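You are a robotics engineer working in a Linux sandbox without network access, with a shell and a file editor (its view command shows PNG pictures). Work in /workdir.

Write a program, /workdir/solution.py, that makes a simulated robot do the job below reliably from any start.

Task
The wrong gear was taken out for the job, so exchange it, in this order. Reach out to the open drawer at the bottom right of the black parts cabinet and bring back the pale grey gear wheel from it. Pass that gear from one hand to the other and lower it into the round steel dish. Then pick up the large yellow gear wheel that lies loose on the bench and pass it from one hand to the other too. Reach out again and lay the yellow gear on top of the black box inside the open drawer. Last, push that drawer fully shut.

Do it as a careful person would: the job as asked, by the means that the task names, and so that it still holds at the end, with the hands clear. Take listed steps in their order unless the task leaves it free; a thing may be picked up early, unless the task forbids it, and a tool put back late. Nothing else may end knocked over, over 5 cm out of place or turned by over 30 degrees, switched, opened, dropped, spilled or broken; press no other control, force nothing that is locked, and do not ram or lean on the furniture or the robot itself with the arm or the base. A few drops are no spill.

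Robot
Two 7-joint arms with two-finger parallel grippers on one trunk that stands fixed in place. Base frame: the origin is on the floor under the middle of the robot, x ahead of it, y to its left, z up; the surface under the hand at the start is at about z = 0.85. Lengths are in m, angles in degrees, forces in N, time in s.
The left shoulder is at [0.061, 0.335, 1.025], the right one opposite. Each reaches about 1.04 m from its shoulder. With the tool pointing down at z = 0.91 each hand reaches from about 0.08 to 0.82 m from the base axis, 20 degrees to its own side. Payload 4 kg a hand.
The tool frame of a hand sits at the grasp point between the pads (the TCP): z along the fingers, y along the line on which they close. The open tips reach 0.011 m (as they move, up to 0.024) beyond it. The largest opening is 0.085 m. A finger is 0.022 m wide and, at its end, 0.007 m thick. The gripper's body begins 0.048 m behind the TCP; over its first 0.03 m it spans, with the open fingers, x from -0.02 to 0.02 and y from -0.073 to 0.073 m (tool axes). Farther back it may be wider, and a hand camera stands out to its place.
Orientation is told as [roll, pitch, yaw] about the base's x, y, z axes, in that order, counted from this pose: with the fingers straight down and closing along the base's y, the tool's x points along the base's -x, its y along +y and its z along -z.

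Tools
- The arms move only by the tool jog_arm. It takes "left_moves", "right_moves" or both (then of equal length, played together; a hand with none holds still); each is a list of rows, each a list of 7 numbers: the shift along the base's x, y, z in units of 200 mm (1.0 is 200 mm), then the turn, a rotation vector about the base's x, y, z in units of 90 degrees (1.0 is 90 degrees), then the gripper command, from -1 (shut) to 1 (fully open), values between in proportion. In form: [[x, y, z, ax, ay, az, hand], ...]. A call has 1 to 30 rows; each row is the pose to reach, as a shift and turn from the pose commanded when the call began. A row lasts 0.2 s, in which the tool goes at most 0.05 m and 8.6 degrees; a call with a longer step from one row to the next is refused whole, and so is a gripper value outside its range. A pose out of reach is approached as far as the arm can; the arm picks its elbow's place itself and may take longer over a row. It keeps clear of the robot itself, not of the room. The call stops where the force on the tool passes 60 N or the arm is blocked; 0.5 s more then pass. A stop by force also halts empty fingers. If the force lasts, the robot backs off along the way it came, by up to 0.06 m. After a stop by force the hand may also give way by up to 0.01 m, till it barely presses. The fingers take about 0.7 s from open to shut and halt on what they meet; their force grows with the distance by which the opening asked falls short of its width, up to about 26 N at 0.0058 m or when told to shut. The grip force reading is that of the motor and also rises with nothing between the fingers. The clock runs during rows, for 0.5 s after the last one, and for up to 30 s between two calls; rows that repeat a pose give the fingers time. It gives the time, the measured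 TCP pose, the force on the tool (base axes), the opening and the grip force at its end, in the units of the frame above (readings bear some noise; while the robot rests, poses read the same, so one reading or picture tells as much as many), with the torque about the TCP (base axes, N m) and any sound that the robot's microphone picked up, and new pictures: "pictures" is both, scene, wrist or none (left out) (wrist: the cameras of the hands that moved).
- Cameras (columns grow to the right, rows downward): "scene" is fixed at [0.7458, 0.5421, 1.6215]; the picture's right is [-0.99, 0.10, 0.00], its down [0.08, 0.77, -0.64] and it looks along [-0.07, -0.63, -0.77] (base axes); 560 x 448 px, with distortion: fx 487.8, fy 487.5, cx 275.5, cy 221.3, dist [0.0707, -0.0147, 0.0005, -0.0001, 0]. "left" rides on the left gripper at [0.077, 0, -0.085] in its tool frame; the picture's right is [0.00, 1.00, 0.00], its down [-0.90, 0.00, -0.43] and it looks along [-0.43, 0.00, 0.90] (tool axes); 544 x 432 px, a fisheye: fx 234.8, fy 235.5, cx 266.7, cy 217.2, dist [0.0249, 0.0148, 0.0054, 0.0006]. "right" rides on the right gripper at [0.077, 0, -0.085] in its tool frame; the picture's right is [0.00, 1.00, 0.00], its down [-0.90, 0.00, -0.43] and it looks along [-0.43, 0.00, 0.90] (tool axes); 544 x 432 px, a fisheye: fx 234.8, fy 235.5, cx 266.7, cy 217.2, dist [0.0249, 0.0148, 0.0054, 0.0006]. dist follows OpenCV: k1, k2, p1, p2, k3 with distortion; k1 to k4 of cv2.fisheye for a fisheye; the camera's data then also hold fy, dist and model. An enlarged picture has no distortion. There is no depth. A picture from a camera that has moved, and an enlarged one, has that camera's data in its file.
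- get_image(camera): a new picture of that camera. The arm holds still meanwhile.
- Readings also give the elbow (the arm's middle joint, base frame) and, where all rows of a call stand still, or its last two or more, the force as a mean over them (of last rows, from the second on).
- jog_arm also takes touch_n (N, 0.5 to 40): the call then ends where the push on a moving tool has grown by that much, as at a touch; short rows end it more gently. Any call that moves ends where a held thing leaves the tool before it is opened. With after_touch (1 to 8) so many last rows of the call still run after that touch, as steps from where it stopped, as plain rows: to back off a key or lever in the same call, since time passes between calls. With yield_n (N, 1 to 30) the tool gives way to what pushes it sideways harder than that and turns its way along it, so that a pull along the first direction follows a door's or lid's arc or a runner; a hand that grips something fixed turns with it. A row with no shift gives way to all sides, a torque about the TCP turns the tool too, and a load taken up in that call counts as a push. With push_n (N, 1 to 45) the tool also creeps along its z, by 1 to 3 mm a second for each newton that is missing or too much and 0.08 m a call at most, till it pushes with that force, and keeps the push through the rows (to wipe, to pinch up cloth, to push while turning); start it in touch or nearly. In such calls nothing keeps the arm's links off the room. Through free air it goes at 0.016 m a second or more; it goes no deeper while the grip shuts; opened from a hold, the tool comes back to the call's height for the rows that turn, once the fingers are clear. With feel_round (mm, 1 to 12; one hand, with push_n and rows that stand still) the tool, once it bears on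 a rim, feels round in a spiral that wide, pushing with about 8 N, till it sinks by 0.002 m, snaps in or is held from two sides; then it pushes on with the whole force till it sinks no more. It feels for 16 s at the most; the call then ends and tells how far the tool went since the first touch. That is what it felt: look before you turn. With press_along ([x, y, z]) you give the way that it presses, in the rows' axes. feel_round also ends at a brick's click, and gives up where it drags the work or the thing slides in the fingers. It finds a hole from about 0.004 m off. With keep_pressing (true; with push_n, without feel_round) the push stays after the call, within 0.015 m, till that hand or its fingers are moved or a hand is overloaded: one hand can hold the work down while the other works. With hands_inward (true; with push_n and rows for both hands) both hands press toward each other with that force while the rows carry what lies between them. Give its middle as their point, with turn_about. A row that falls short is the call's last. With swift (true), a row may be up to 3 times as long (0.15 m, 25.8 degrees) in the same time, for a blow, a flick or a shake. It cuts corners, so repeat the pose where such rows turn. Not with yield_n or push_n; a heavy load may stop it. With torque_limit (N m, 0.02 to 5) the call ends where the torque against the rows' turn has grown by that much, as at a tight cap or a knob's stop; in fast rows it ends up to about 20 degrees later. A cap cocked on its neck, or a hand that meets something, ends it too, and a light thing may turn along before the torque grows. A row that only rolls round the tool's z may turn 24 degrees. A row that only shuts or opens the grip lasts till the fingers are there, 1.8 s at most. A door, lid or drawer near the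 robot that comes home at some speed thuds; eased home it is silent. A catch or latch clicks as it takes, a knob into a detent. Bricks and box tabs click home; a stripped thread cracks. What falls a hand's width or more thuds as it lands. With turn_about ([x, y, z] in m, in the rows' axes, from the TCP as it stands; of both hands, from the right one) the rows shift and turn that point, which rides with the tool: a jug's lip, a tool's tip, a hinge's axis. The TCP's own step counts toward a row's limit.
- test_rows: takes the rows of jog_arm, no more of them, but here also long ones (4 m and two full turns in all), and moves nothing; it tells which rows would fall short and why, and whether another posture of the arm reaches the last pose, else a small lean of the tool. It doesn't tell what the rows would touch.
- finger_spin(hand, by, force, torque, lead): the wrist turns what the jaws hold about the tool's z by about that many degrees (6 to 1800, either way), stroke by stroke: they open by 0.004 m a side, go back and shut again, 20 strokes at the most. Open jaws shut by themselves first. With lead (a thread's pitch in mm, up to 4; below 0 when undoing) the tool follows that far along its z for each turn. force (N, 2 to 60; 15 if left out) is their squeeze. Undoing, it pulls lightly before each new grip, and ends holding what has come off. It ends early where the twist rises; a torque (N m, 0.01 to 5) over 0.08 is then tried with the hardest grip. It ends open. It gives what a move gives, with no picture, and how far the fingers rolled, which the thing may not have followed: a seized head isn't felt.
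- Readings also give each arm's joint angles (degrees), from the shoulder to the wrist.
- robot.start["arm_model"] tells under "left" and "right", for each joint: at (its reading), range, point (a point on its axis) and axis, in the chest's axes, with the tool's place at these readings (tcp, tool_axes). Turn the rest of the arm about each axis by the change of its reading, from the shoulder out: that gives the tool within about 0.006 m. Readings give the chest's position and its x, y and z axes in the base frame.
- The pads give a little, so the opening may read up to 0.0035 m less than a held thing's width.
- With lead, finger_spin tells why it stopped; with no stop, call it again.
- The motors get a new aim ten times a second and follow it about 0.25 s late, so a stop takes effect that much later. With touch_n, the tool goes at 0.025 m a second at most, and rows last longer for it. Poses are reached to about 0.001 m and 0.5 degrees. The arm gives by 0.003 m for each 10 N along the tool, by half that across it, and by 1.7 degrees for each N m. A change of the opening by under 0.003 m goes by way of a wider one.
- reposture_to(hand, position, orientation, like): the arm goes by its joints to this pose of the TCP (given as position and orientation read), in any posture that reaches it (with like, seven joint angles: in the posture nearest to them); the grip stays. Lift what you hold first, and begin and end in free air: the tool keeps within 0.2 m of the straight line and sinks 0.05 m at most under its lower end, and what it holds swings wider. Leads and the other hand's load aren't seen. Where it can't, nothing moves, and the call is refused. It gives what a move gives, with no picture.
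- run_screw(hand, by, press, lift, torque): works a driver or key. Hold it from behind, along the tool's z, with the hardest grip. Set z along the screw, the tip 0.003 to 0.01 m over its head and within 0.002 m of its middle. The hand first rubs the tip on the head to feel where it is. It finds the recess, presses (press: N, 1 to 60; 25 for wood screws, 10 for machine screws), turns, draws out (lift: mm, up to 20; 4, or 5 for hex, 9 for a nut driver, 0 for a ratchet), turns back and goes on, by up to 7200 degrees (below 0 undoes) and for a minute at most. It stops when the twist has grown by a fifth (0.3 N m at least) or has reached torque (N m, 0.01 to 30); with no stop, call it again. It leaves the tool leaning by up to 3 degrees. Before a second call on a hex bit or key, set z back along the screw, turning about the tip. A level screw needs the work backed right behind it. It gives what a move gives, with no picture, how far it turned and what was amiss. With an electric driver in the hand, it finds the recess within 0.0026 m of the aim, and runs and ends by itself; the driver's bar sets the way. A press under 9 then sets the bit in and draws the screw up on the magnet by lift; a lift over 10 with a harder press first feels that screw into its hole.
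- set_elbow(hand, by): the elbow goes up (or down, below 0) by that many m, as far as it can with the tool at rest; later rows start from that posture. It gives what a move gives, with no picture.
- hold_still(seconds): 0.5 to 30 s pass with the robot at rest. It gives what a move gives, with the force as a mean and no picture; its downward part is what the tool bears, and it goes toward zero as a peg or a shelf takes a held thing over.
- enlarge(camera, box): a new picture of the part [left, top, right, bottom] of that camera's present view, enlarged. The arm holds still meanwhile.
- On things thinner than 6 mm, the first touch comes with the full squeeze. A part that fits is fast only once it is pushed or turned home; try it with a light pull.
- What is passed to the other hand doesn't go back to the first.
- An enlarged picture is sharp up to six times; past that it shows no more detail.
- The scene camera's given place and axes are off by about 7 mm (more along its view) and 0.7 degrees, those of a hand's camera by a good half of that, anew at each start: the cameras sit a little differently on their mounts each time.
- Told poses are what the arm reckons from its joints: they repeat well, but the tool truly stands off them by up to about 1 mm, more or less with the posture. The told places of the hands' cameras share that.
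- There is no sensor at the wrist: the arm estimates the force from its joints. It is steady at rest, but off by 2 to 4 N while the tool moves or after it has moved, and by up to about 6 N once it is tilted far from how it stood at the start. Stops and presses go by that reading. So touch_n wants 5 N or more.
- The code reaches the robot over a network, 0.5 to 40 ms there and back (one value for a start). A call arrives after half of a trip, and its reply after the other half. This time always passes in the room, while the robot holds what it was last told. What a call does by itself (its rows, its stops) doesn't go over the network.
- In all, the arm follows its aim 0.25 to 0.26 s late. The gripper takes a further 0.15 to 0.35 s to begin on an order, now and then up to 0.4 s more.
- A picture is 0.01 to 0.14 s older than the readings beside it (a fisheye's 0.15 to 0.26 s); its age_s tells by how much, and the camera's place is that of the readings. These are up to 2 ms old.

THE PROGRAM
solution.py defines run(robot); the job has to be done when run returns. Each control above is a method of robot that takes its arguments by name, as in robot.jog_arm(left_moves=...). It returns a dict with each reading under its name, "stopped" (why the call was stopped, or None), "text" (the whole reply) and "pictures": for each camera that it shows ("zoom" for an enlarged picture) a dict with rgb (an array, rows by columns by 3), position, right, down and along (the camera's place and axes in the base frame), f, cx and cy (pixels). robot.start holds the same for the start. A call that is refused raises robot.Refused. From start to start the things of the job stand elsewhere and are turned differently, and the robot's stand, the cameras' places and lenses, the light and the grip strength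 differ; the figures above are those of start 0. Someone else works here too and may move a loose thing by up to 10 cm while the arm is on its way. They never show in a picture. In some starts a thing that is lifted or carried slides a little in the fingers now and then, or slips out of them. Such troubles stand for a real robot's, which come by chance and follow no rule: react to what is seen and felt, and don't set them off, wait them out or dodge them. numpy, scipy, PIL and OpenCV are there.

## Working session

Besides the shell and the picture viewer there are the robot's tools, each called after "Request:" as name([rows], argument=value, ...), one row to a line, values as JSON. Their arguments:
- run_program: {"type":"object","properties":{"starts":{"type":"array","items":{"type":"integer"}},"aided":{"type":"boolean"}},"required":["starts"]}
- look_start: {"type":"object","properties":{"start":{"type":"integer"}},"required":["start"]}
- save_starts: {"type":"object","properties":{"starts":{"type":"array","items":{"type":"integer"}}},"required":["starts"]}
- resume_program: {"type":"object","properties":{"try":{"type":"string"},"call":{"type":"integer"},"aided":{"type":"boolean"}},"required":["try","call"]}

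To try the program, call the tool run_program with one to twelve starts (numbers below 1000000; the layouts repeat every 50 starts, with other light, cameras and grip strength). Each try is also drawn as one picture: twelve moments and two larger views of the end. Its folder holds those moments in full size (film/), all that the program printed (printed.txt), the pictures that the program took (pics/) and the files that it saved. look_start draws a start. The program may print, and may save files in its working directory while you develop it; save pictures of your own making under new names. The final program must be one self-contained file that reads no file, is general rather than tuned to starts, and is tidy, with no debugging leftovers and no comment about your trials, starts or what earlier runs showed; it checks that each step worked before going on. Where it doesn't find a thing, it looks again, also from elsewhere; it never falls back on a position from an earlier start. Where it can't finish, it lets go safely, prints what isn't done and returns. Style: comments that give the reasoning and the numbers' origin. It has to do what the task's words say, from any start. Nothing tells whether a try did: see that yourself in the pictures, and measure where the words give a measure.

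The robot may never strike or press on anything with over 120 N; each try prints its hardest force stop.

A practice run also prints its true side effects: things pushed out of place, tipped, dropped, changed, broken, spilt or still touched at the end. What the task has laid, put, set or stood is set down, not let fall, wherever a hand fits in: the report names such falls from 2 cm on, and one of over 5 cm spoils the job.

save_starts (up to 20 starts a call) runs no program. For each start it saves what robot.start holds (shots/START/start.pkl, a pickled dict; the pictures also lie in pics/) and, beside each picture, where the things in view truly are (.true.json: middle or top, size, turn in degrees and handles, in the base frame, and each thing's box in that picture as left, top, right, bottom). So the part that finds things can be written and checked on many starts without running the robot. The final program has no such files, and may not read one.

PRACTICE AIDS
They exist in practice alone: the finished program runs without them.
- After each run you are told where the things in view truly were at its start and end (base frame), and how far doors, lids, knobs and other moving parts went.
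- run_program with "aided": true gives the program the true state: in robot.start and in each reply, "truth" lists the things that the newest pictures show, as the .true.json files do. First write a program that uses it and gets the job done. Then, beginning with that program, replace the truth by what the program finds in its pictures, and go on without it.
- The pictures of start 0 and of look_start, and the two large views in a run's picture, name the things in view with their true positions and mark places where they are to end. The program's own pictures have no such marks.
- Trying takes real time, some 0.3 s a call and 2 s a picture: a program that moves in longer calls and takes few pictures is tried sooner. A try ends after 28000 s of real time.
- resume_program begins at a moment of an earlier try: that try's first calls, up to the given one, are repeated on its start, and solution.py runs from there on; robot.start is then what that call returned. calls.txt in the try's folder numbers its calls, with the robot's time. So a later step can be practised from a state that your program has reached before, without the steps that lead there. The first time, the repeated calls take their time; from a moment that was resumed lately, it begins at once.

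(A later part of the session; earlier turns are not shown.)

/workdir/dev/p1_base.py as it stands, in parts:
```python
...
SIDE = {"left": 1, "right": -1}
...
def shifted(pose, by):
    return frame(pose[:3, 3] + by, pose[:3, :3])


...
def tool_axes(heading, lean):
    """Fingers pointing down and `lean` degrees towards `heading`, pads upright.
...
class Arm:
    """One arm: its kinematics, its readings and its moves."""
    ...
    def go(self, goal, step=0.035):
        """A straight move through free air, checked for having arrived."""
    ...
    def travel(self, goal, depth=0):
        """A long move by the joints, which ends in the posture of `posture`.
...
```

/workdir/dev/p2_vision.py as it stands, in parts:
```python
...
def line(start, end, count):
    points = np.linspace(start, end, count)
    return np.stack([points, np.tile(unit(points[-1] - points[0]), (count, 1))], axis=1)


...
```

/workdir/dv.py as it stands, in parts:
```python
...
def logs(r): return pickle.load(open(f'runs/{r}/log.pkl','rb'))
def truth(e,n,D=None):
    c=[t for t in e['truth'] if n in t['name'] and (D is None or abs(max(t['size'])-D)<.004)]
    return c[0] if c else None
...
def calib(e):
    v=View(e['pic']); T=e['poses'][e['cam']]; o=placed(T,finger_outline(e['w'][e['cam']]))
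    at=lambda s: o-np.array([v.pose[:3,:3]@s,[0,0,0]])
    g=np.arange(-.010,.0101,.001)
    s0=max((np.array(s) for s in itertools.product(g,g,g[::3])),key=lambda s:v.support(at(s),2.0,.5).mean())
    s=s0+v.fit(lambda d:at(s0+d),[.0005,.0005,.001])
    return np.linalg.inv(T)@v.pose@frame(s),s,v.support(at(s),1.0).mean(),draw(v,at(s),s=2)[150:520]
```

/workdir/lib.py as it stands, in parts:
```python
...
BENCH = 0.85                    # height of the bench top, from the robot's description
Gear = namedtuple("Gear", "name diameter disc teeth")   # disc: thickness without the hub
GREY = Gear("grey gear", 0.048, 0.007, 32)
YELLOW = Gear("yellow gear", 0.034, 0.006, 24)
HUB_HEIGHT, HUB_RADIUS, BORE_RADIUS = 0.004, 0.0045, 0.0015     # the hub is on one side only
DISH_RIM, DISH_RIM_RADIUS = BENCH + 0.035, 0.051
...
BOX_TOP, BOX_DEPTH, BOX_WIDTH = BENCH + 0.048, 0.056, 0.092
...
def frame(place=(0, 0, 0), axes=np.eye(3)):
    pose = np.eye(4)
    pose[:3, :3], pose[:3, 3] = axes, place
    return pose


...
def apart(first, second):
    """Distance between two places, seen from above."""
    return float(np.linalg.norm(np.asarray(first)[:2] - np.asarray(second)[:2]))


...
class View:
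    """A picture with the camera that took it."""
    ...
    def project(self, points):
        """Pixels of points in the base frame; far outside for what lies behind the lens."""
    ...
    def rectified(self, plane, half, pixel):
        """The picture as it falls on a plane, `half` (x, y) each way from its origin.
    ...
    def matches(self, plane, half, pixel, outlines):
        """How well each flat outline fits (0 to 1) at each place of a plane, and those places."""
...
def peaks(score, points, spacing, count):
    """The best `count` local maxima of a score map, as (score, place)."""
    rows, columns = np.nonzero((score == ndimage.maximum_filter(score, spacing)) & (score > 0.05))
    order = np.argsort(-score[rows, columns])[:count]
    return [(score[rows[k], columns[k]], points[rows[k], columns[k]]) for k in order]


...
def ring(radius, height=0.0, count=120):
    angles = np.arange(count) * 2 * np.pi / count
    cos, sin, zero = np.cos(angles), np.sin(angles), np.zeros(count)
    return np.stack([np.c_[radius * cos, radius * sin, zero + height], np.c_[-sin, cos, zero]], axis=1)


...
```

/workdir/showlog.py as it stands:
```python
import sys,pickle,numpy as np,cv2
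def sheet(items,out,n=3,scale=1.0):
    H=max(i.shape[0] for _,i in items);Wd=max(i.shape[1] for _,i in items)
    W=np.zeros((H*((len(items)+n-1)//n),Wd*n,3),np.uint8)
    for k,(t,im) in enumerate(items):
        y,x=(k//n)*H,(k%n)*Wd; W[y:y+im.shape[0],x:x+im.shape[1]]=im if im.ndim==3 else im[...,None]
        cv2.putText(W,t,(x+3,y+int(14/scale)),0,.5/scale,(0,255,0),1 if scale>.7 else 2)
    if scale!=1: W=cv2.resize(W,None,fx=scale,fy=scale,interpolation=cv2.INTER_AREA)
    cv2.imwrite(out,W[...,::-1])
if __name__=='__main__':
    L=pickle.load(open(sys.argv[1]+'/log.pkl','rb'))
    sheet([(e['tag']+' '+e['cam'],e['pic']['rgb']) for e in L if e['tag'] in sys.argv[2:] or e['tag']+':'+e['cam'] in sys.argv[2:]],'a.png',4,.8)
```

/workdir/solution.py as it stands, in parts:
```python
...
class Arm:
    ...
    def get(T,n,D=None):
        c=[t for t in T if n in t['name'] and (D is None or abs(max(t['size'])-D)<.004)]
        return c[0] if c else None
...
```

View /workdir/a.png

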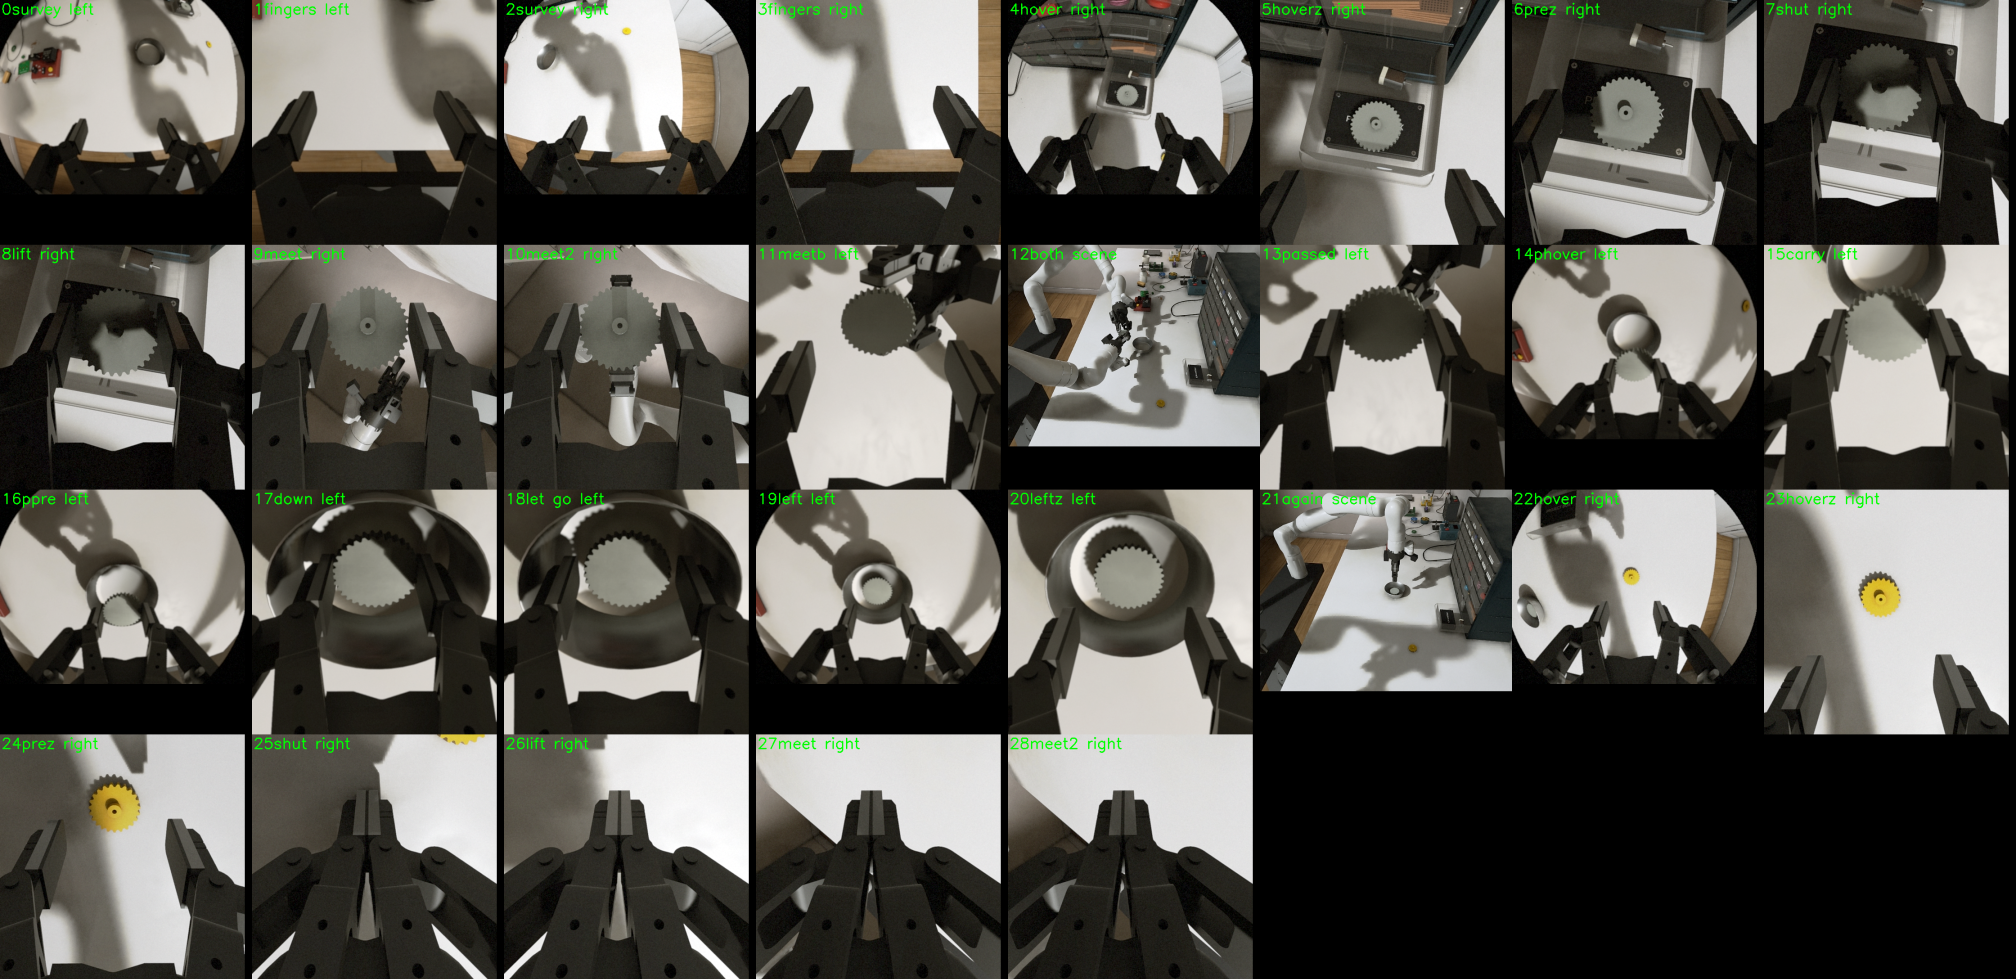

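```bash
cd /workdir && cat > t1.py <<'E'
from dv import *
items=[]
for r,idx in (('008_start17',[(6,3,GREY),(24,3,YELLOW)]),('008_start0',[(6,3,GREY),(24,3,YELLOW)])):
    L=logs(r)
    for i,c,g in idx:
        e=L[i]; lens=calib(L[c])[0]; v=View(e['pic'],e['poses'][e['cam']]@lens)
        t=truth(e,'gear wheel',g.diameter); z=(BOX_TOP if g is GREY else BENCH)+g.disc
        c0=np.r_[t['centre'][:2],z]
        # best centre by max harmonic
        def pol(c,rs,n=720):
            a=np.arange(n)*2*np.pi/n
            P=c+np.stack([np.outer(rs,np.cos(a)),np.outer(rs,np.sin(a)),np.zeros((len(rs),n))],-1)
            return cv2.remap(v.rgb,v.project(P).astype('f4'),None,cv2.INTER_CUBIC)
        best=(0,)
        for dx in np.arange(-.006,.006,.0003):
            for dy in np.arange(-.004,.004,.0003):
                p=pol(c0+[dx,dy,0],np.array([g.diameter/2-.001])).astype(float)[0]
                F=np.abs(np.fft.rfft(p,axis=0)).sum(1); k=15+F[15:50].argmax()
                if F[k]>best[0]: best=(F[k],k,dx,dy)
        print(r,g.name,best,t['centre'])
        im=pol(c0+[best[2],best[3],0],np.arange(g.diameter/2-.006,g.diameter/2+.003,.0001),1500)
        im=(255*(im/255.)**.6).astype('uint8').copy()
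        for k in range(0,90,10): im[k,::10]=(255,0,0) if k!=60 else (0,255,0)
        items.append((g.name,im))
sheet(items,'a.png',1)
E
python3 t1.py
```

```text
008_start17 grey gear (np.float64(43657.62833738932), np.int64(33), np.float64(0.0005999999999999981), np.float64(0.0013999999999999985)) [0.923, -0.081, 0.903]
008_start17 yellow gear (np.float64(12735.218720606801), np.int64(15), np.float64(-0.004200000000000001), np.float64(0.003799999999999998)) [0.821, -0.251, 0.855]
008_start0 grey gear (np.float64(33424.82206130374), np.int64(33), np.float64(0.0002999999999999982), np.float64(-0.000700000000000001)) [0.923, 0.019, 0.903]
008_start0 yellow gear (np.float64(8678.396753535942), np.int64(23), np.float64(-0.00030000000000000165), np.float64(0.0001999999999999988)) [0.81, -0.076, 0.855]
```

View /workdir/a.png

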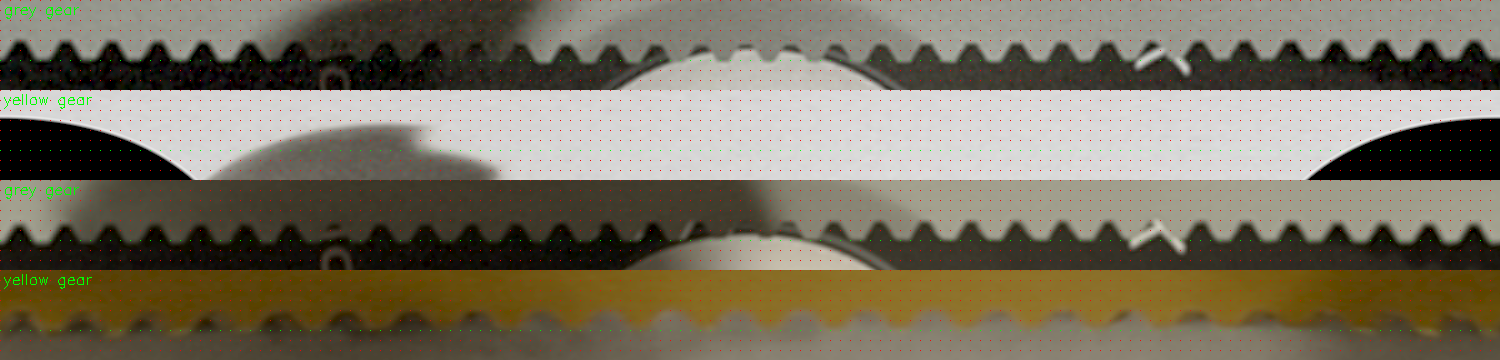

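```bash
cd /workdir && sed -i 's/GREY = Gear("grey gear", 0.048, 0.007, 32)/GREY = Gear("grey gear", 0.048, 0.007, 33)/; s/YELLOW = Gear("yellow gear", 0.034, 0.006, 24)/YELLOW = Gear("yellow gear", 0.034, 0.006, 23)/' dev/p1_base.py && cat dev/p1_base.py dev/p2_vision.py > lib.py && cat > t2.py <<'E'
from dv import *
import sys
def yellowness(rgb):
    rgb=rgb.astype(np.float32); return (np.minimum(rgb[...,0],rgb[...,1])-rgb[...,2])/(rgb.max(-1)+10)
def cands(v,radius,z,yellow=False):
    sc,pts=v.matches(frame([.6,0,z]),(.45,.65),.002,[ring(radius)])
    sc=sc[0]
    if yellow:
        im,_=v.rectified(frame([.6,0,z]),(.45,.65),.002)
        y=yellowness(im); y=cv2.GaussianBlur(y,(0,0),3)-cv2.GaussianBlur(y,(0,0),15)
        y=cv2.resize(y,sc.shape[::-1])
        sc=sc*.5+y*1.5
    return peaks(sc,pts,15,8)
for cam in ('scene','left','right'):
  print(cam)
  for s in range(30):
    st=pickle.load(open(f'shots/{s}/start.pkl','rb'))
    T=json.load(open(f'shots/{s}/pics/000_{cam}.true.json'))['things']; e={'truth':T}
    v=View(st['pictures'][cam]); out=[]
    for t,r,z,yl in ((truth(e,'gear wheel',.048),.023,BOX_TOP+.007,0),(truth(e,'gear wheel',.034),.016,BENCH+.005,1),(truth(e,'parts dish'),.051,DISH_RIM,0)):
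        if t is None: out.append('   -             '); continue
        c=cands(v,r,z,yl); k=[i for i,(sc,p) in enumerate(c) if apart(p,t['centre'])<.04]
        out.append(f"{k[0]} {c[k[0]][0]:.2f}/{c[1 if k[0]==0 else 0][0]:.2f} {apart(c[k[0]][1],t['centre'])*1000:3.0f}  " if k else 'MISS             ')
    print(s,*out)
E
time python3 t2.py
```

```text
scene
0 0 0.99/0.94   7   0 1.07/0.41  10   0 0.90/0.77   8  
1 0 0.99/0.83  15   0 0.97/0.36  18   0 0.94/0.85   9  
2 2 0.84/0.88  14   0 1.15/0.39  15   0 0.98/0.81  18  
3 1 0.84/0.85  13   0 1.20/0.38  12   0 0.96/0.78   1  
4 0 0.95/0.86   3   0 0.94/0.52   6   0 0.96/0.91   3  
5 0 0.88/0.73  20   0 1.04/0.35  26   0 0.97/0.91  11  
6 0 0.98/0.93  17   0 1.22/0.68  17   0 0.81/0.66  23  
7 0 0.95/0.86   7   0 0.93/0.36   4   0 0.96/0.85   5  
8 0 0.97/0.81  21   0 1.15/0.43  14   0 0.73/0.60  24  
9 0 0.86/0.79   7   0 1.29/0.61   3   0 0.81/0.63   8  
10 0 0.98/0.90   3   0 1.20/0.66   1   0 0.72/0.59   6  
11 1 0.84/0.90   9   0 1.20/0.51   9   0 0.82/0.65   9  
12 0 0.97/0.88   7   0 1.07/0.36  10   0 0.93/0.84  10  
13 0 0.98/0.93  11   0 1.17/0.57  13   0 0.71/0.58  11  
14 0 0.97/0.85  24   0 1.15/0.63  27   0 0.95/0.88  12  
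15 0 0.87/0.76  23   0 1.09/0.48  23   0 0.98/0.90  16  
16 0 0.82/0.71  11   0 0.89/0.37   7   0 0.99/0.88   5  
17 0 0.98/0.86   3   0 1.35/0.46   3   0 0.60/0.55   5  
18 0 0.87/0.82   9   0 0.97/0.39  12   0 0.98/0.92   6  
19 0 0.90/0.86  17   0 1.24/0.39  17   0 0.96/0.92  15  
20 0 0.98/0.85  15   0 1.13/0.38  19   0 0.93/0.74  13  
21 0 0.92/0.69   9   0 0.98/0.40   9   0 0.98/0.92   8  
22 0 0.90/0.64  11   0 1.34/0.67   9   0 0.73/0.48  20  
23 0 0.98/0.90  16   0 1.19/0.51   9   0 0.79/0.58  21  
24 0 0.99/0.88  14   0 1.17/0.38  16   0 0.96/0.82   9  
25 1 0.87/0.88   1   0 1.03/0.43  15   0 0.96/0.86   9  
26 1 0.83/0.84  14   0 1.24/0.39  22   0 0.97/0.89  13  
27 0 0.96/0.85  17   0 0.94/0.40  25   0 0.97/0.77  14  
28 0 0.96/0.67  25   0 1.06/0.63  21   0 0.71/0.52  23  
29 0 0.93/0.85   4   0 1.33/0.67   7   0 0.80/0.72   7  
left
0 0 0.79/0.66  24   MISS              0 0.77/0.59  13  
1 MISS              0 1.02/0.81   4   0 0.85/0.54   5  
2 6 0.58/0.81   6   0 1.23/0.70   3   0 0.87/0.76   6  
3 2 0.60/0.70  16   7 0.32/0.88  30   0 0.87/0.85   9  
4 6 0.52/0.88  30   0 1.06/0.80   9   0 0.86/0.65   4  
5 0 0.73/0.62  10   0 1.23/0.54  12   0 0.86/0.50   4  
6 MISS              0 1.18/0.91   5   0 0.85/0.69  10  
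7 3 0.56/0.66   3   0 1.17/0.67   2   0 0.80/0.73   5  
8 1 0.69/0.78  33   0 1.27/0.66   9   0 0.92/0.83   2  
9 MISS              0 1.17/0.81  17   0 0.91/0.77   8  
10 MISS              MISS              0 0.80/0.52   5  
11 MISS              0 1.09/0.67  11   0 0.87/0.65   6  
12 MISS              0 1.27/0.34   8   0 0.88/0.67   7  
13 MISS              0 1.05/0.77  27   0 0.91/0.62   8  
14 1 0.65/0.80  18   0 1.26/0.84   4   0 0.63/0.51   4  
15 2 0.54/0.60  17   MISS              0 0.94/0.51   9  
16 2 0.50/0.69  23   0 1.05/0.78  19   0 0.88/0.83   2  
17 MISS              0 1.06/0.70   8   0 0.70/0.53   5  
18 0 0.72/0.70   7   0 1.09/0.79   4   0 0.87/0.71   4  
19 MISS              0 1.28/0.82   2   0 0.88/0.74   1  
20 2 0.69/0.89  10   0 1.18/0.64   7   0 0.52/0.51   9  
21 0 0.72/0.67   7   0 0.98/0.82   5   0 0.84/0.81   6  
22 2 0.56/0.57  13   0 1.26/0.92   5   0 0.68/0.64  11  
23 MISS              0 1.14/0.70   5   0 0.91/0.85   3  
24 1 0.73/0.75  14   0 1.29/0.55  14   0 0.61/0.49   4  
25 1 0.62/0.62   9   0 1.22/0.36   7   0 0.77/0.63   6  
26 4 0.57/0.84  10   0 1.19/0.79   6   0 0.86/0.83   2  
27 0 0.87/0.65  17   MISS              0 0.84/0.78   6  
28 1 0.66/0.79   5   0 1.17/0.85   1   0 0.63/0.62  17  
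29 MISS              0 1.13/0.85  12   0 0.86/0.63   4  
right
0 MISS              0 1.32/0.65   3   MISS             
1 0 0.91/0.88   3   0 1.04/0.70   1   0 0.76/0.47   2  
2 MISS              0 1.48/0.42   4   0 0.82/0.67   4  
3 0 0.69/0.61   9   0 1.43/0.76   8   0 0.76/0.53  16  
4 1 0.83/0.86   7   0 1.13/0.70   5   0 0.86/0.68   6  
5 0 0.79/0.55   3   0 1.33/0.48   4   0 0.75/0.59   6  
6 0 0.86/0.79   9   0 1.30/0.74   5   0 0.83/0.64   4  
7 3 0.53/0.75   1   0 1.22/0.57   4   0 0.83/0.55   4  
8 0 0.80/0.60   6   0 1.43/0.47   5   0 0.77/0.67   8  
9 1 0.65/0.77  10   0 1.38/0.59   4   0 0.84/0.65   8  
10 0 0.82/0.72  11   0 1.40/0.78   9   0 0.85/0.58  13  
11 7 0.47/0.73   7   0 1.33/0.63   7   0 0.88/0.61   4  
12 4 0.54/0.65  35   0 1.29/0.34   9   MISS             
13 0 0.80/0.75  13   0 1.36/0.70  11   0 0.78/0.53  13  
14 0 0.86/0.59   1   0 1.38/0.75   2   0 0.82/0.55  10  
15 0 0.77/0.62   8   0 1.22/0.59   7   0 0.68/0.49  15  
16 0 0.53/0.48  14   0 1.03/0.70  10   0 0.73/0.66   5  
17 0 0.76/0.71   3   0 1.31/0.36   4   MISS             
18 0 0.80/0.46   9   0 1.12/0.67   2   0 0.85/0.41   6  
19 0 0.61/0.55  11   0 1.45/0.72  10   0 0.81/0.60   5  
20 0 0.78/0.69   9   0 1.31/0.54   7   0 0.60/0.58  19  
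21 0 0.92/0.67   7   0 1.16/0.74   5   0 0.68/0.63   6  
22 1 0.72/0.72  13   0 1.34/0.63  14   0 0.86/0.55  11  
23 0 0.86/0.72   5   0 1.31/0.65   5   0 0.77/0.62   3  
24 MISS              0 1.31/0.51  12   0 0.52/0.48  12  
25 2 0.60/0.63   9   0 1.44/0.42   6   0 0.89/0.53   2  
26 1 0.67/0.75   9   0 1.42/0.66   4   0 0.76/0.64   2  
27 MISS              0 1.04/0.36   4   0 0.73/0.65   6  
28 0 0.82/0.71  17   0 1.17/0.68  11   2 0.46/0.49  15  
29 0 0.82/0.81   3   0 1.39/0.75   1   0 0.81/0.67  10  
real	0m35.583s
user	0m32.610s
sys	0m2.610s
```

```bash
cd /workdir && cat > dev/p3_data.py <<'E'

import pickle
def run(robot):
    rd=dict(robot.start); arms={n:Arm(robot,n,rd) for n in SIDE}; log=[]
    def shot(cam,tag,zoom=None,**kw):
        r=robot.get_image(camera=cam) if zoom is None else robot.enlarge(camera=cam,box=zoom)
        pic=list(r['pictures'].values())[0]
        log.append(dict(tag=tag,cam=cam,pic=pic,truth=r.get('truth'),poses={h:arms[h].pose for h in SIDE},w={h:arms[h].width for h in SIDE},**kw))
        return View(pic)
    def close(cam,v,p,r,tag):
        px=v.project(p+ring(r)[:,0]); c=(px.min(0)+px.max(0))/2; h=max((px.max(0)-px.min(0)).max()/2,30)
        lo=np.clip(c-h,0,v.size-2*h); shot(cam,tag,[int(x) for x in (*lo,*(lo+2*h))],at=p)
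    def park(a): a.travel(frame([.38,.45*a.side,1.13],tool_axes(0,10)))
    rect=np.vstack([line((x*.028,-.046,0),(x*.028,.046,0),40) for x in (-1,1)]+[line((-.028,y*.046,0),(.028,y*.046,0),24) for y in (-1,1)])
    try:
        for a in arms.values(): a.go(shifted(a.aim,[0,.3*a.side-a.aim[1,3],0]))
        for a in arms.values():
            a.travel(frame([.5,.2*a.side,1.1],tool_axes(0,25))); robot.hold_still(seconds=.5); shot(a.name,'fingers',[140,190,400,380]); park(a)
        v=shot('scene','wide'); first={}
        for name,o,z,r,n in (('grey',ring(.023),BOX_TOP+.007,.045,2),('box',rect,BOX_TOP,.08,2),('dish',ring(.051),DISH_RIM,.08,3)):
            sc,pts=v.matches(frame([.6,0,z]),(.45,.65),.002,[o])
            for s,p in peaks(sc[0],pts,15,n): close('scene',v,p,r,name); first.setdefault(name,p)
        T=log[2]['truth']; y=[t for t in T if abs(max(t['size'])-.034)<.003][0]['centre']; close('scene',v,np.array(y),.04,'yellow')
        d=np.array([t for t in T if 'dish' in t['name']][0]['centre']); d[2]=DISH_RIM
        a=arms['left']; a.travel(frame(d+[-.06,0,.1],tool_axes(0,10))); robot.hold_still(seconds=.5); v=shot('left','dishwide'); close('left',v,d,.075,'dishz')
        park(a); a=arms['right']; b=np.array([t for t in T if 'project' in t['name']][0]['centre']); b[2]=BOX_TOP
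        a.travel(frame(b+[-.08,0,.1],tool_axes(0,45))); robot.hold_still(seconds=.5); v=shot('right','boxwide'); close('right',v,b,.075,'boxz')
    finally:
        pickle.dump(log,open('log.pkl','wb'))
E
cat dev/p1_base.py dev/p2_vision.py dev/p3_data.py > solution.py
```

```text
(no output)
```

Request:
run_program(starts=[11,25,28,20], aided=true)

```text
start 11: the program crashed; ended at 39 s after 21 calls; force stops 0; side effects: none; picture: runs/009_start11/film.png
truly, at the start (base frame, m): large gear wheel middle [0.773, -0.031, 0.903], turned -90.0 degrees; parts dish middle [0.524, 0.056, 0.867], turned 148.0 degrees; large gear wheel middle [0.497, -0.341, 0.855], turned 163.0 degrees; project box middle [0.777, -0.029, 0.886], turned -90.0 degrees; bottom-row far-right drawer middle [0.803, -0.029, 0.889], slid to 0.115 (shut 0.0, open 0.118); sweep button middle [0.487, 0.508, 0.883], slid to -0.0 (shut 0.0, open 0.003); battery pack middle [0.541, 0.512, 0.896], turned -90.0 degrees
truly, at the end (base frame, m): large gear wheel middle [0.773, -0.031, 0.903], turned -90.0 degrees; parts dish middle [0.524, 0.056, 0.867], turned 148.0 degrees; large gear wheel middle [0.497, -0.341, 0.855], turned 163.0 degrees; project box middle [0.777, -0.029, 0.886], turned -90.0 degrees; bottom-row far-right drawer middle [0.803, -0.029, 0.889], slid to 0.115 (shut 0.0, open 0.118); sweep button middle [0.487, 0.508, 0.883], slid to -0.0 (shut 0.0, open 0.003); servo tester switch middle [0.487, 0.544, 0.882], turned to -12.0 degrees (shut -12.0, open 12.0); battery pack middle [0.541, 0.512, 0.896], turned -90.0 degrees; servo horn middle [0.549, 0.578, 0.921], turned to -0.0 degrees (shut -92.0, open 92.0); servo angle dial middle [0.491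, 0.588, 0.889], turned to -0.0 degrees (shut -90.0, open 90.0); servo tester middle [0.515, 0.55, 0.884], turned -90.0 degrees; practice board middle [0.52, 0.69, 0.858], turned -86.0 degrees; jumper wire middle [0.479, 0.751, 0.852], turned -55.0 degrees; three-way terminal block middle [0.578, 0.715, 0.857], turned -62.0 degrees
truly, parts that move: bottom-row far-right drawer slides from 0 (shut) to 118 (open) mm: 115 at the start, 115 to 115 on the way, 115 at the end; sweep button slides from 0 (shut) to 3 (open) mm: -0 at the start, -0 to -0 on the way, -0 at the end; servo tester switch turns from -12 (shut) to 12 (open) degrees: -12 at the start, -12 to -12 on the way, -12 at the end; servo horn turns from -92 (shut) to 92 (open) degrees: -0 at the start, -0 to -0 on the way, -0 at the end; servo angle dial turns from -90 (shut) to 90 (open) degrees: -0 at the start, -0 to -0 on the way, -0 at the end; fifth-lowest-row fourth-from-left drawer slides from 0 (shut) to 118 (open) mm: 0 at the start, 0 to 0 on the way, 0 at the end; fourth-lowest-row fourth-from-left drawer slides from 0 (shut) to 118 (open) mm: 0 at the start, 0 to 0 on the way, 0 at the end; fifth-lowest-row third-from-left drawer slides from 0 (shut) to 118 (open) mm: 0 at the start, 0 to 0 on the way, 0 at the end
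Traceback (most recent call last):
  File "solution.py", line 430, in run
    T=log[2]['truth']; y=[t for t in T if abs(max(t['size'])-.034)<.003][0]['centre']; close('scene',v,np.array(y),.04,'yellow')
                                                  ~^^^^^^^^
KeyError: 'size'

start 25: the program crashed; ended at 40 s after 22 calls; force stops 0; side effects: none; picture: runs/009_start25/film.png
truly, at the start (base frame, m): large gear wheel middle [0.823, 0.119, 0.903], turned -90.0 degrees; parts dish middle [0.548, 0.264, 0.867], turned -7.0 degrees; large gear wheel middle [0.574, -0.195, 0.855], turned 133.0 degrees; project box middle [0.827, 0.121, 0.886], turned -90.0 degrees; bottom-row far-right drawer middle [0.853, 0.121, 0.889], slid to 0.115 (shut 0.0, open 0.118)
truly, at the end (base frame, m): large gear wheel middle [0.823, 0.119, 0.903], turned -90.0 degrees; parts dish middle [0.548, 0.264, 0.867], turned -7.0 degrees; large gear wheel middle [0.574, -0.195, 0.855], turned 133.0 degrees; project box middle [0.827, 0.121, 0.886], turned -90.0 degrees; bottom-row far-right drawer middle [0.853, 0.121, 0.889], slid to 0.115 (shut 0.0, open 0.118); sweep button middle [0.537, 0.658, 0.883], slid to -0.0 (shut 0.0, open 0.003); battery pack middle [0.591, 0.662, 0.896], turned -90.0 degrees; servo tester switch middle [0.537, 0.694, 0.882], turned to -12.0 degrees (shut -12.0, open 12.0); servo angle dial middle [0.541, 0.738, 0.889], turned to -0.0 degrees (shut -90.0, open 90.0); servo tester middle [0.565, 0.7, 0.884], turned -90.0 degrees; servo horn middle [0.599, 0.728, 0.921], turned to -0.0 degrees (shut -92.0, open 92.0)
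truly, parts that move: bottom-row far-right drawer slides from 0 (shut) to 118 (open) mm: 115 at the start, 115 to 115 on the way, 115 at the end; sweep button slides from 0 (shut) to 3 (open) mm: -0 at the start, -0 to -0 on the way, -0 at the end; servo tester switch turns from -12 (shut) to 12 (open) degrees: -12 at the start, -12 to -12 on the way, -12 at the end; servo angle dial turns from -90 (shut) to 90 (open) degrees: -0 at the start, -0 to -0 on the way, -0 at the end; servo horn turns from -92 (shut) to 92 (open) degrees: -0 at the start, -0 to -0 on the way, -0 at the end
Traceback (most recent call last):
  File "solution.py", line 430, in run
    T=log[2]['truth']; y=[t for t in T if abs(max(t['size'])-.034)<.003][0]['centre']; close('scene',v,np.array(y),.04,'yellow')
                                                  ~^^^^^^^^
KeyError: 'size'

start 28: the program crashed; ended at 40 s after 22 calls; force stops 0; side effects: none; picture: runs/009_start28/film.png
truly, at the start (base frame, m): large gear wheel middle [0.773, 0.019, 0.903], turned -90.0 degrees; parts dish middle [0.643, 0.229, 0.867], turned -23.0 degrees; large gear wheel middle [0.537, -0.064, 0.855], turned 149.0 degrees; project box middle [0.777, 0.021, 0.886], turned -90.0 degrees; bottom-row far-right drawer middle [0.803, 0.021, 0.889], slid to 0.115 (shut 0.0, open 0.118); sweep button middle [0.487, 0.558, 0.883], slid to -0.0 (shut 0.0, open 0.003); battery pack middle [0.541, 0.562, 0.896], turned -90.0 degrees
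truly, at the end (base frame, m): large gear wheel middle [0.773, 0.019, 0.903], turned -90.0 degrees; parts dish middle [0.643, 0.229, 0.867], turned -23.0 degrees; large gear wheel middle [0.537, -0.064, 0.855], turned 149.0 degrees; project box middle [0.777, 0.021, 0.886], turned -90.0 degrees; bottom-row far-right drawer middle [0.803, 0.021, 0.889], slid to 0.115 (shut 0.0, open 0.118); sweep button middle [0.487, 0.558, 0.883], slid to -0.0 (shut 0.0, open 0.003); battery pack middle [0.541, 0.562, 0.896], turned -90.0 degrees; servo tester switch middle [0.487, 0.594, 0.882], turned to -12.0 degrees (shut -12.0, open 12.0); servo horn middle [0.549, 0.628, 0.921], turned to -0.0 degrees (shut -92.0, open 92.0); servo angle dial middle [0.491, 0.638, 0.889], turned to -0.0 degrees (shut -90.0, open 90.0); servo tester middle [0.515, 0.6, 0.884], turned -90.0 degrees; jumper wire middle [0.457, 0.678, 0.852], turned 50.0 degrees; practice board middle [0.52, 0.74, 0.858], turned -86.0 degrees
truly, parts that move: bottom-row far-right drawer slides from 0 (shut) to 118 (open) mm: 115 at the start, 115 to 115 on the way, 115 at the end; sweep button slides from 0 (shut) to 3 (open) mm: -0 at the start, -0 to -0 on the way, -0 at the end; servo tester switch turns from -12 (shut) to 12 (open) degrees: -12 at the start, -12 to -12 on the way, -12 at the end; servo horn turns from -92 (shut) to 92 (open) degrees: -0 at the start, -0 to -0 on the way, -0 at the end; servo angle dial turns from -90 (shut) to 90 (open) degrees: -0 at the start, -0 to -0 on the way, -0 at the end; fifth-lowest-row fifth-from-left drawer slides from 0 (shut) to 118 (open) mm: 0 at the start, 0 to 0 on the way, 0 at the end; fifth-lowest-row fourth-from-left drawer slides from 0 (shut) to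 118 (open) mm: 0 at the start, 0 to 0 on the way, 0 at the end; fourth-lowest-row fifth-from-left drawer slides from 0 (shut) to 118 (open) mm: 0 at the start, 0 to 0 on the way, 0 at the end
Traceback (most recent call last):
  File "solution.py", line 430, in run
    T=log[2]['truth']; y=[t for t in T if abs(max(t['size'])-.034)<.003][0]['centre']; close('scene',v,np.array(y),.04,'yellow')
                                                  ~^^^^^^^^
KeyError: 'size'

start 20: the program crashed; ended at 40 s after 22 calls; force stops 0; side effects: none; picture: runs/009_start20/film.png
truly, at the start (base frame, m): large gear wheel middle [0.823, -0.031, 0.903], turned -90.0 degrees; parts dish middle [0.705, 0.311, 0.867], turned 120.0 degrees; large gear wheel middle [0.628, -0.251, 0.855], turned 139.0 degrees; project box middle [0.827, -0.029, 0.886], turned -90.0 degrees; bottom-row far-right drawer middle [0.853, -0.029, 0.889], slid to 0.115 (shut 0.0, open 0.118); sweep button middle [0.537, 0.508, 0.883], slid to -0.0 (shut 0.0, open 0.003); battery pack middle [0.591, 0.512, 0.896], turned -90.0 degrees
truly, at the end (base frame, m): large gear wheel middle [0.823, -0.031, 0.903], turned -90.0 degrees; parts dish middle [0.705, 0.311, 0.867], turned 120.0 degrees; large gear wheel middle [0.628, -0.251, 0.855], turned 139.0 degrees; project box middle [0.827, -0.029, 0.886], turned -90.0 degrees; bottom-row far-right drawer middle [0.853, -0.029, 0.889], slid to 0.115 (shut 0.0, open 0.118); sweep button middle [0.537, 0.508, 0.883], slid to -0.0 (shut 0.0, open 0.003); servo tester switch middle [0.537, 0.544, 0.882], turned to -12.0 degrees (shut -12.0, open 12.0); servo angle dial middle [0.541, 0.588, 0.889], turned to -0.0 degrees (shut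 -90.0, open 90.0); battery pack middle [0.591, 0.512, 0.896], turned -90.0 degrees; servo horn middle [0.599, 0.578, 0.921], turned to -0.0 degrees (shut -92.0, open 92.0); servo tester middle [0.565, 0.55, 0.884], turned -90.0 degrees; practice board middle [0.57, 0.69, 0.858], turned -86.0 degrees; jumper wire middle [0.529, 0.751, 0.852], turned -55.0 degrees
truly, parts that move: bottom-row far-right drawer slides from 0 (shut) to 118 (open) mm: 115 at the start, 115 to 115 on the way, 115 at the end; sweep button slides from 0 (shut) to 3 (open) mm: -0 at the start, -0 to -0 on the way, -0 at the end; servo tester switch turns from -12 (shut) to 12 (open) degrees: -12 at the start, -12 to -12 on the way, -12 at the end; servo horn turns from -92 (shut) to 92 (open) degrees: -0 at the start, -0 to -0 on the way, -0 at the end; servo angle dial turns from -90 (shut) to 90 (open) degrees: -0 at the start, -0 to -0 on the way, -0 at the end
Traceback (most recent call last):
  File "solution.py", line 430, in run
    T=log[2]['truth']; y=[t for t in T if abs(max(t['size'])-.034)<.003][0]['centre']; close('scene',v,np.array(y),.04,'yellow')
                                                  ~^^^^^^^^
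KeyError: 'size'
```

```bash
cd /workdir && python3 -c "
from dv import *
it=[]
for s in (11,25,28,20):
    L=logs(f'009_start{s}'); it+=[(e['tag'],cv2.resize((255*(e['pic']['rgb']/255.)**.7).astype('uint8'),(280,280),interpolation=cv2.INTER_AREA)) for e in L[3:]]
    print(L[3]['pic']['rgb'].shape, L[3]['pic']['f'],L[2]['pic']['f'])
sheet(it,'a.png',7)
"; sed -i "s/if n in t\['name'\] and (D is None/if n in t['name'] and 'size' in t and (D is None/" dv.py
```

```text
(445, 560, 3) 3465.6 465.1
(445, 560, 3) 3612.1 484.2
(445, 560, 3) 4452.8 595.2
(445, 560, 3) 3263.1 439.1
```

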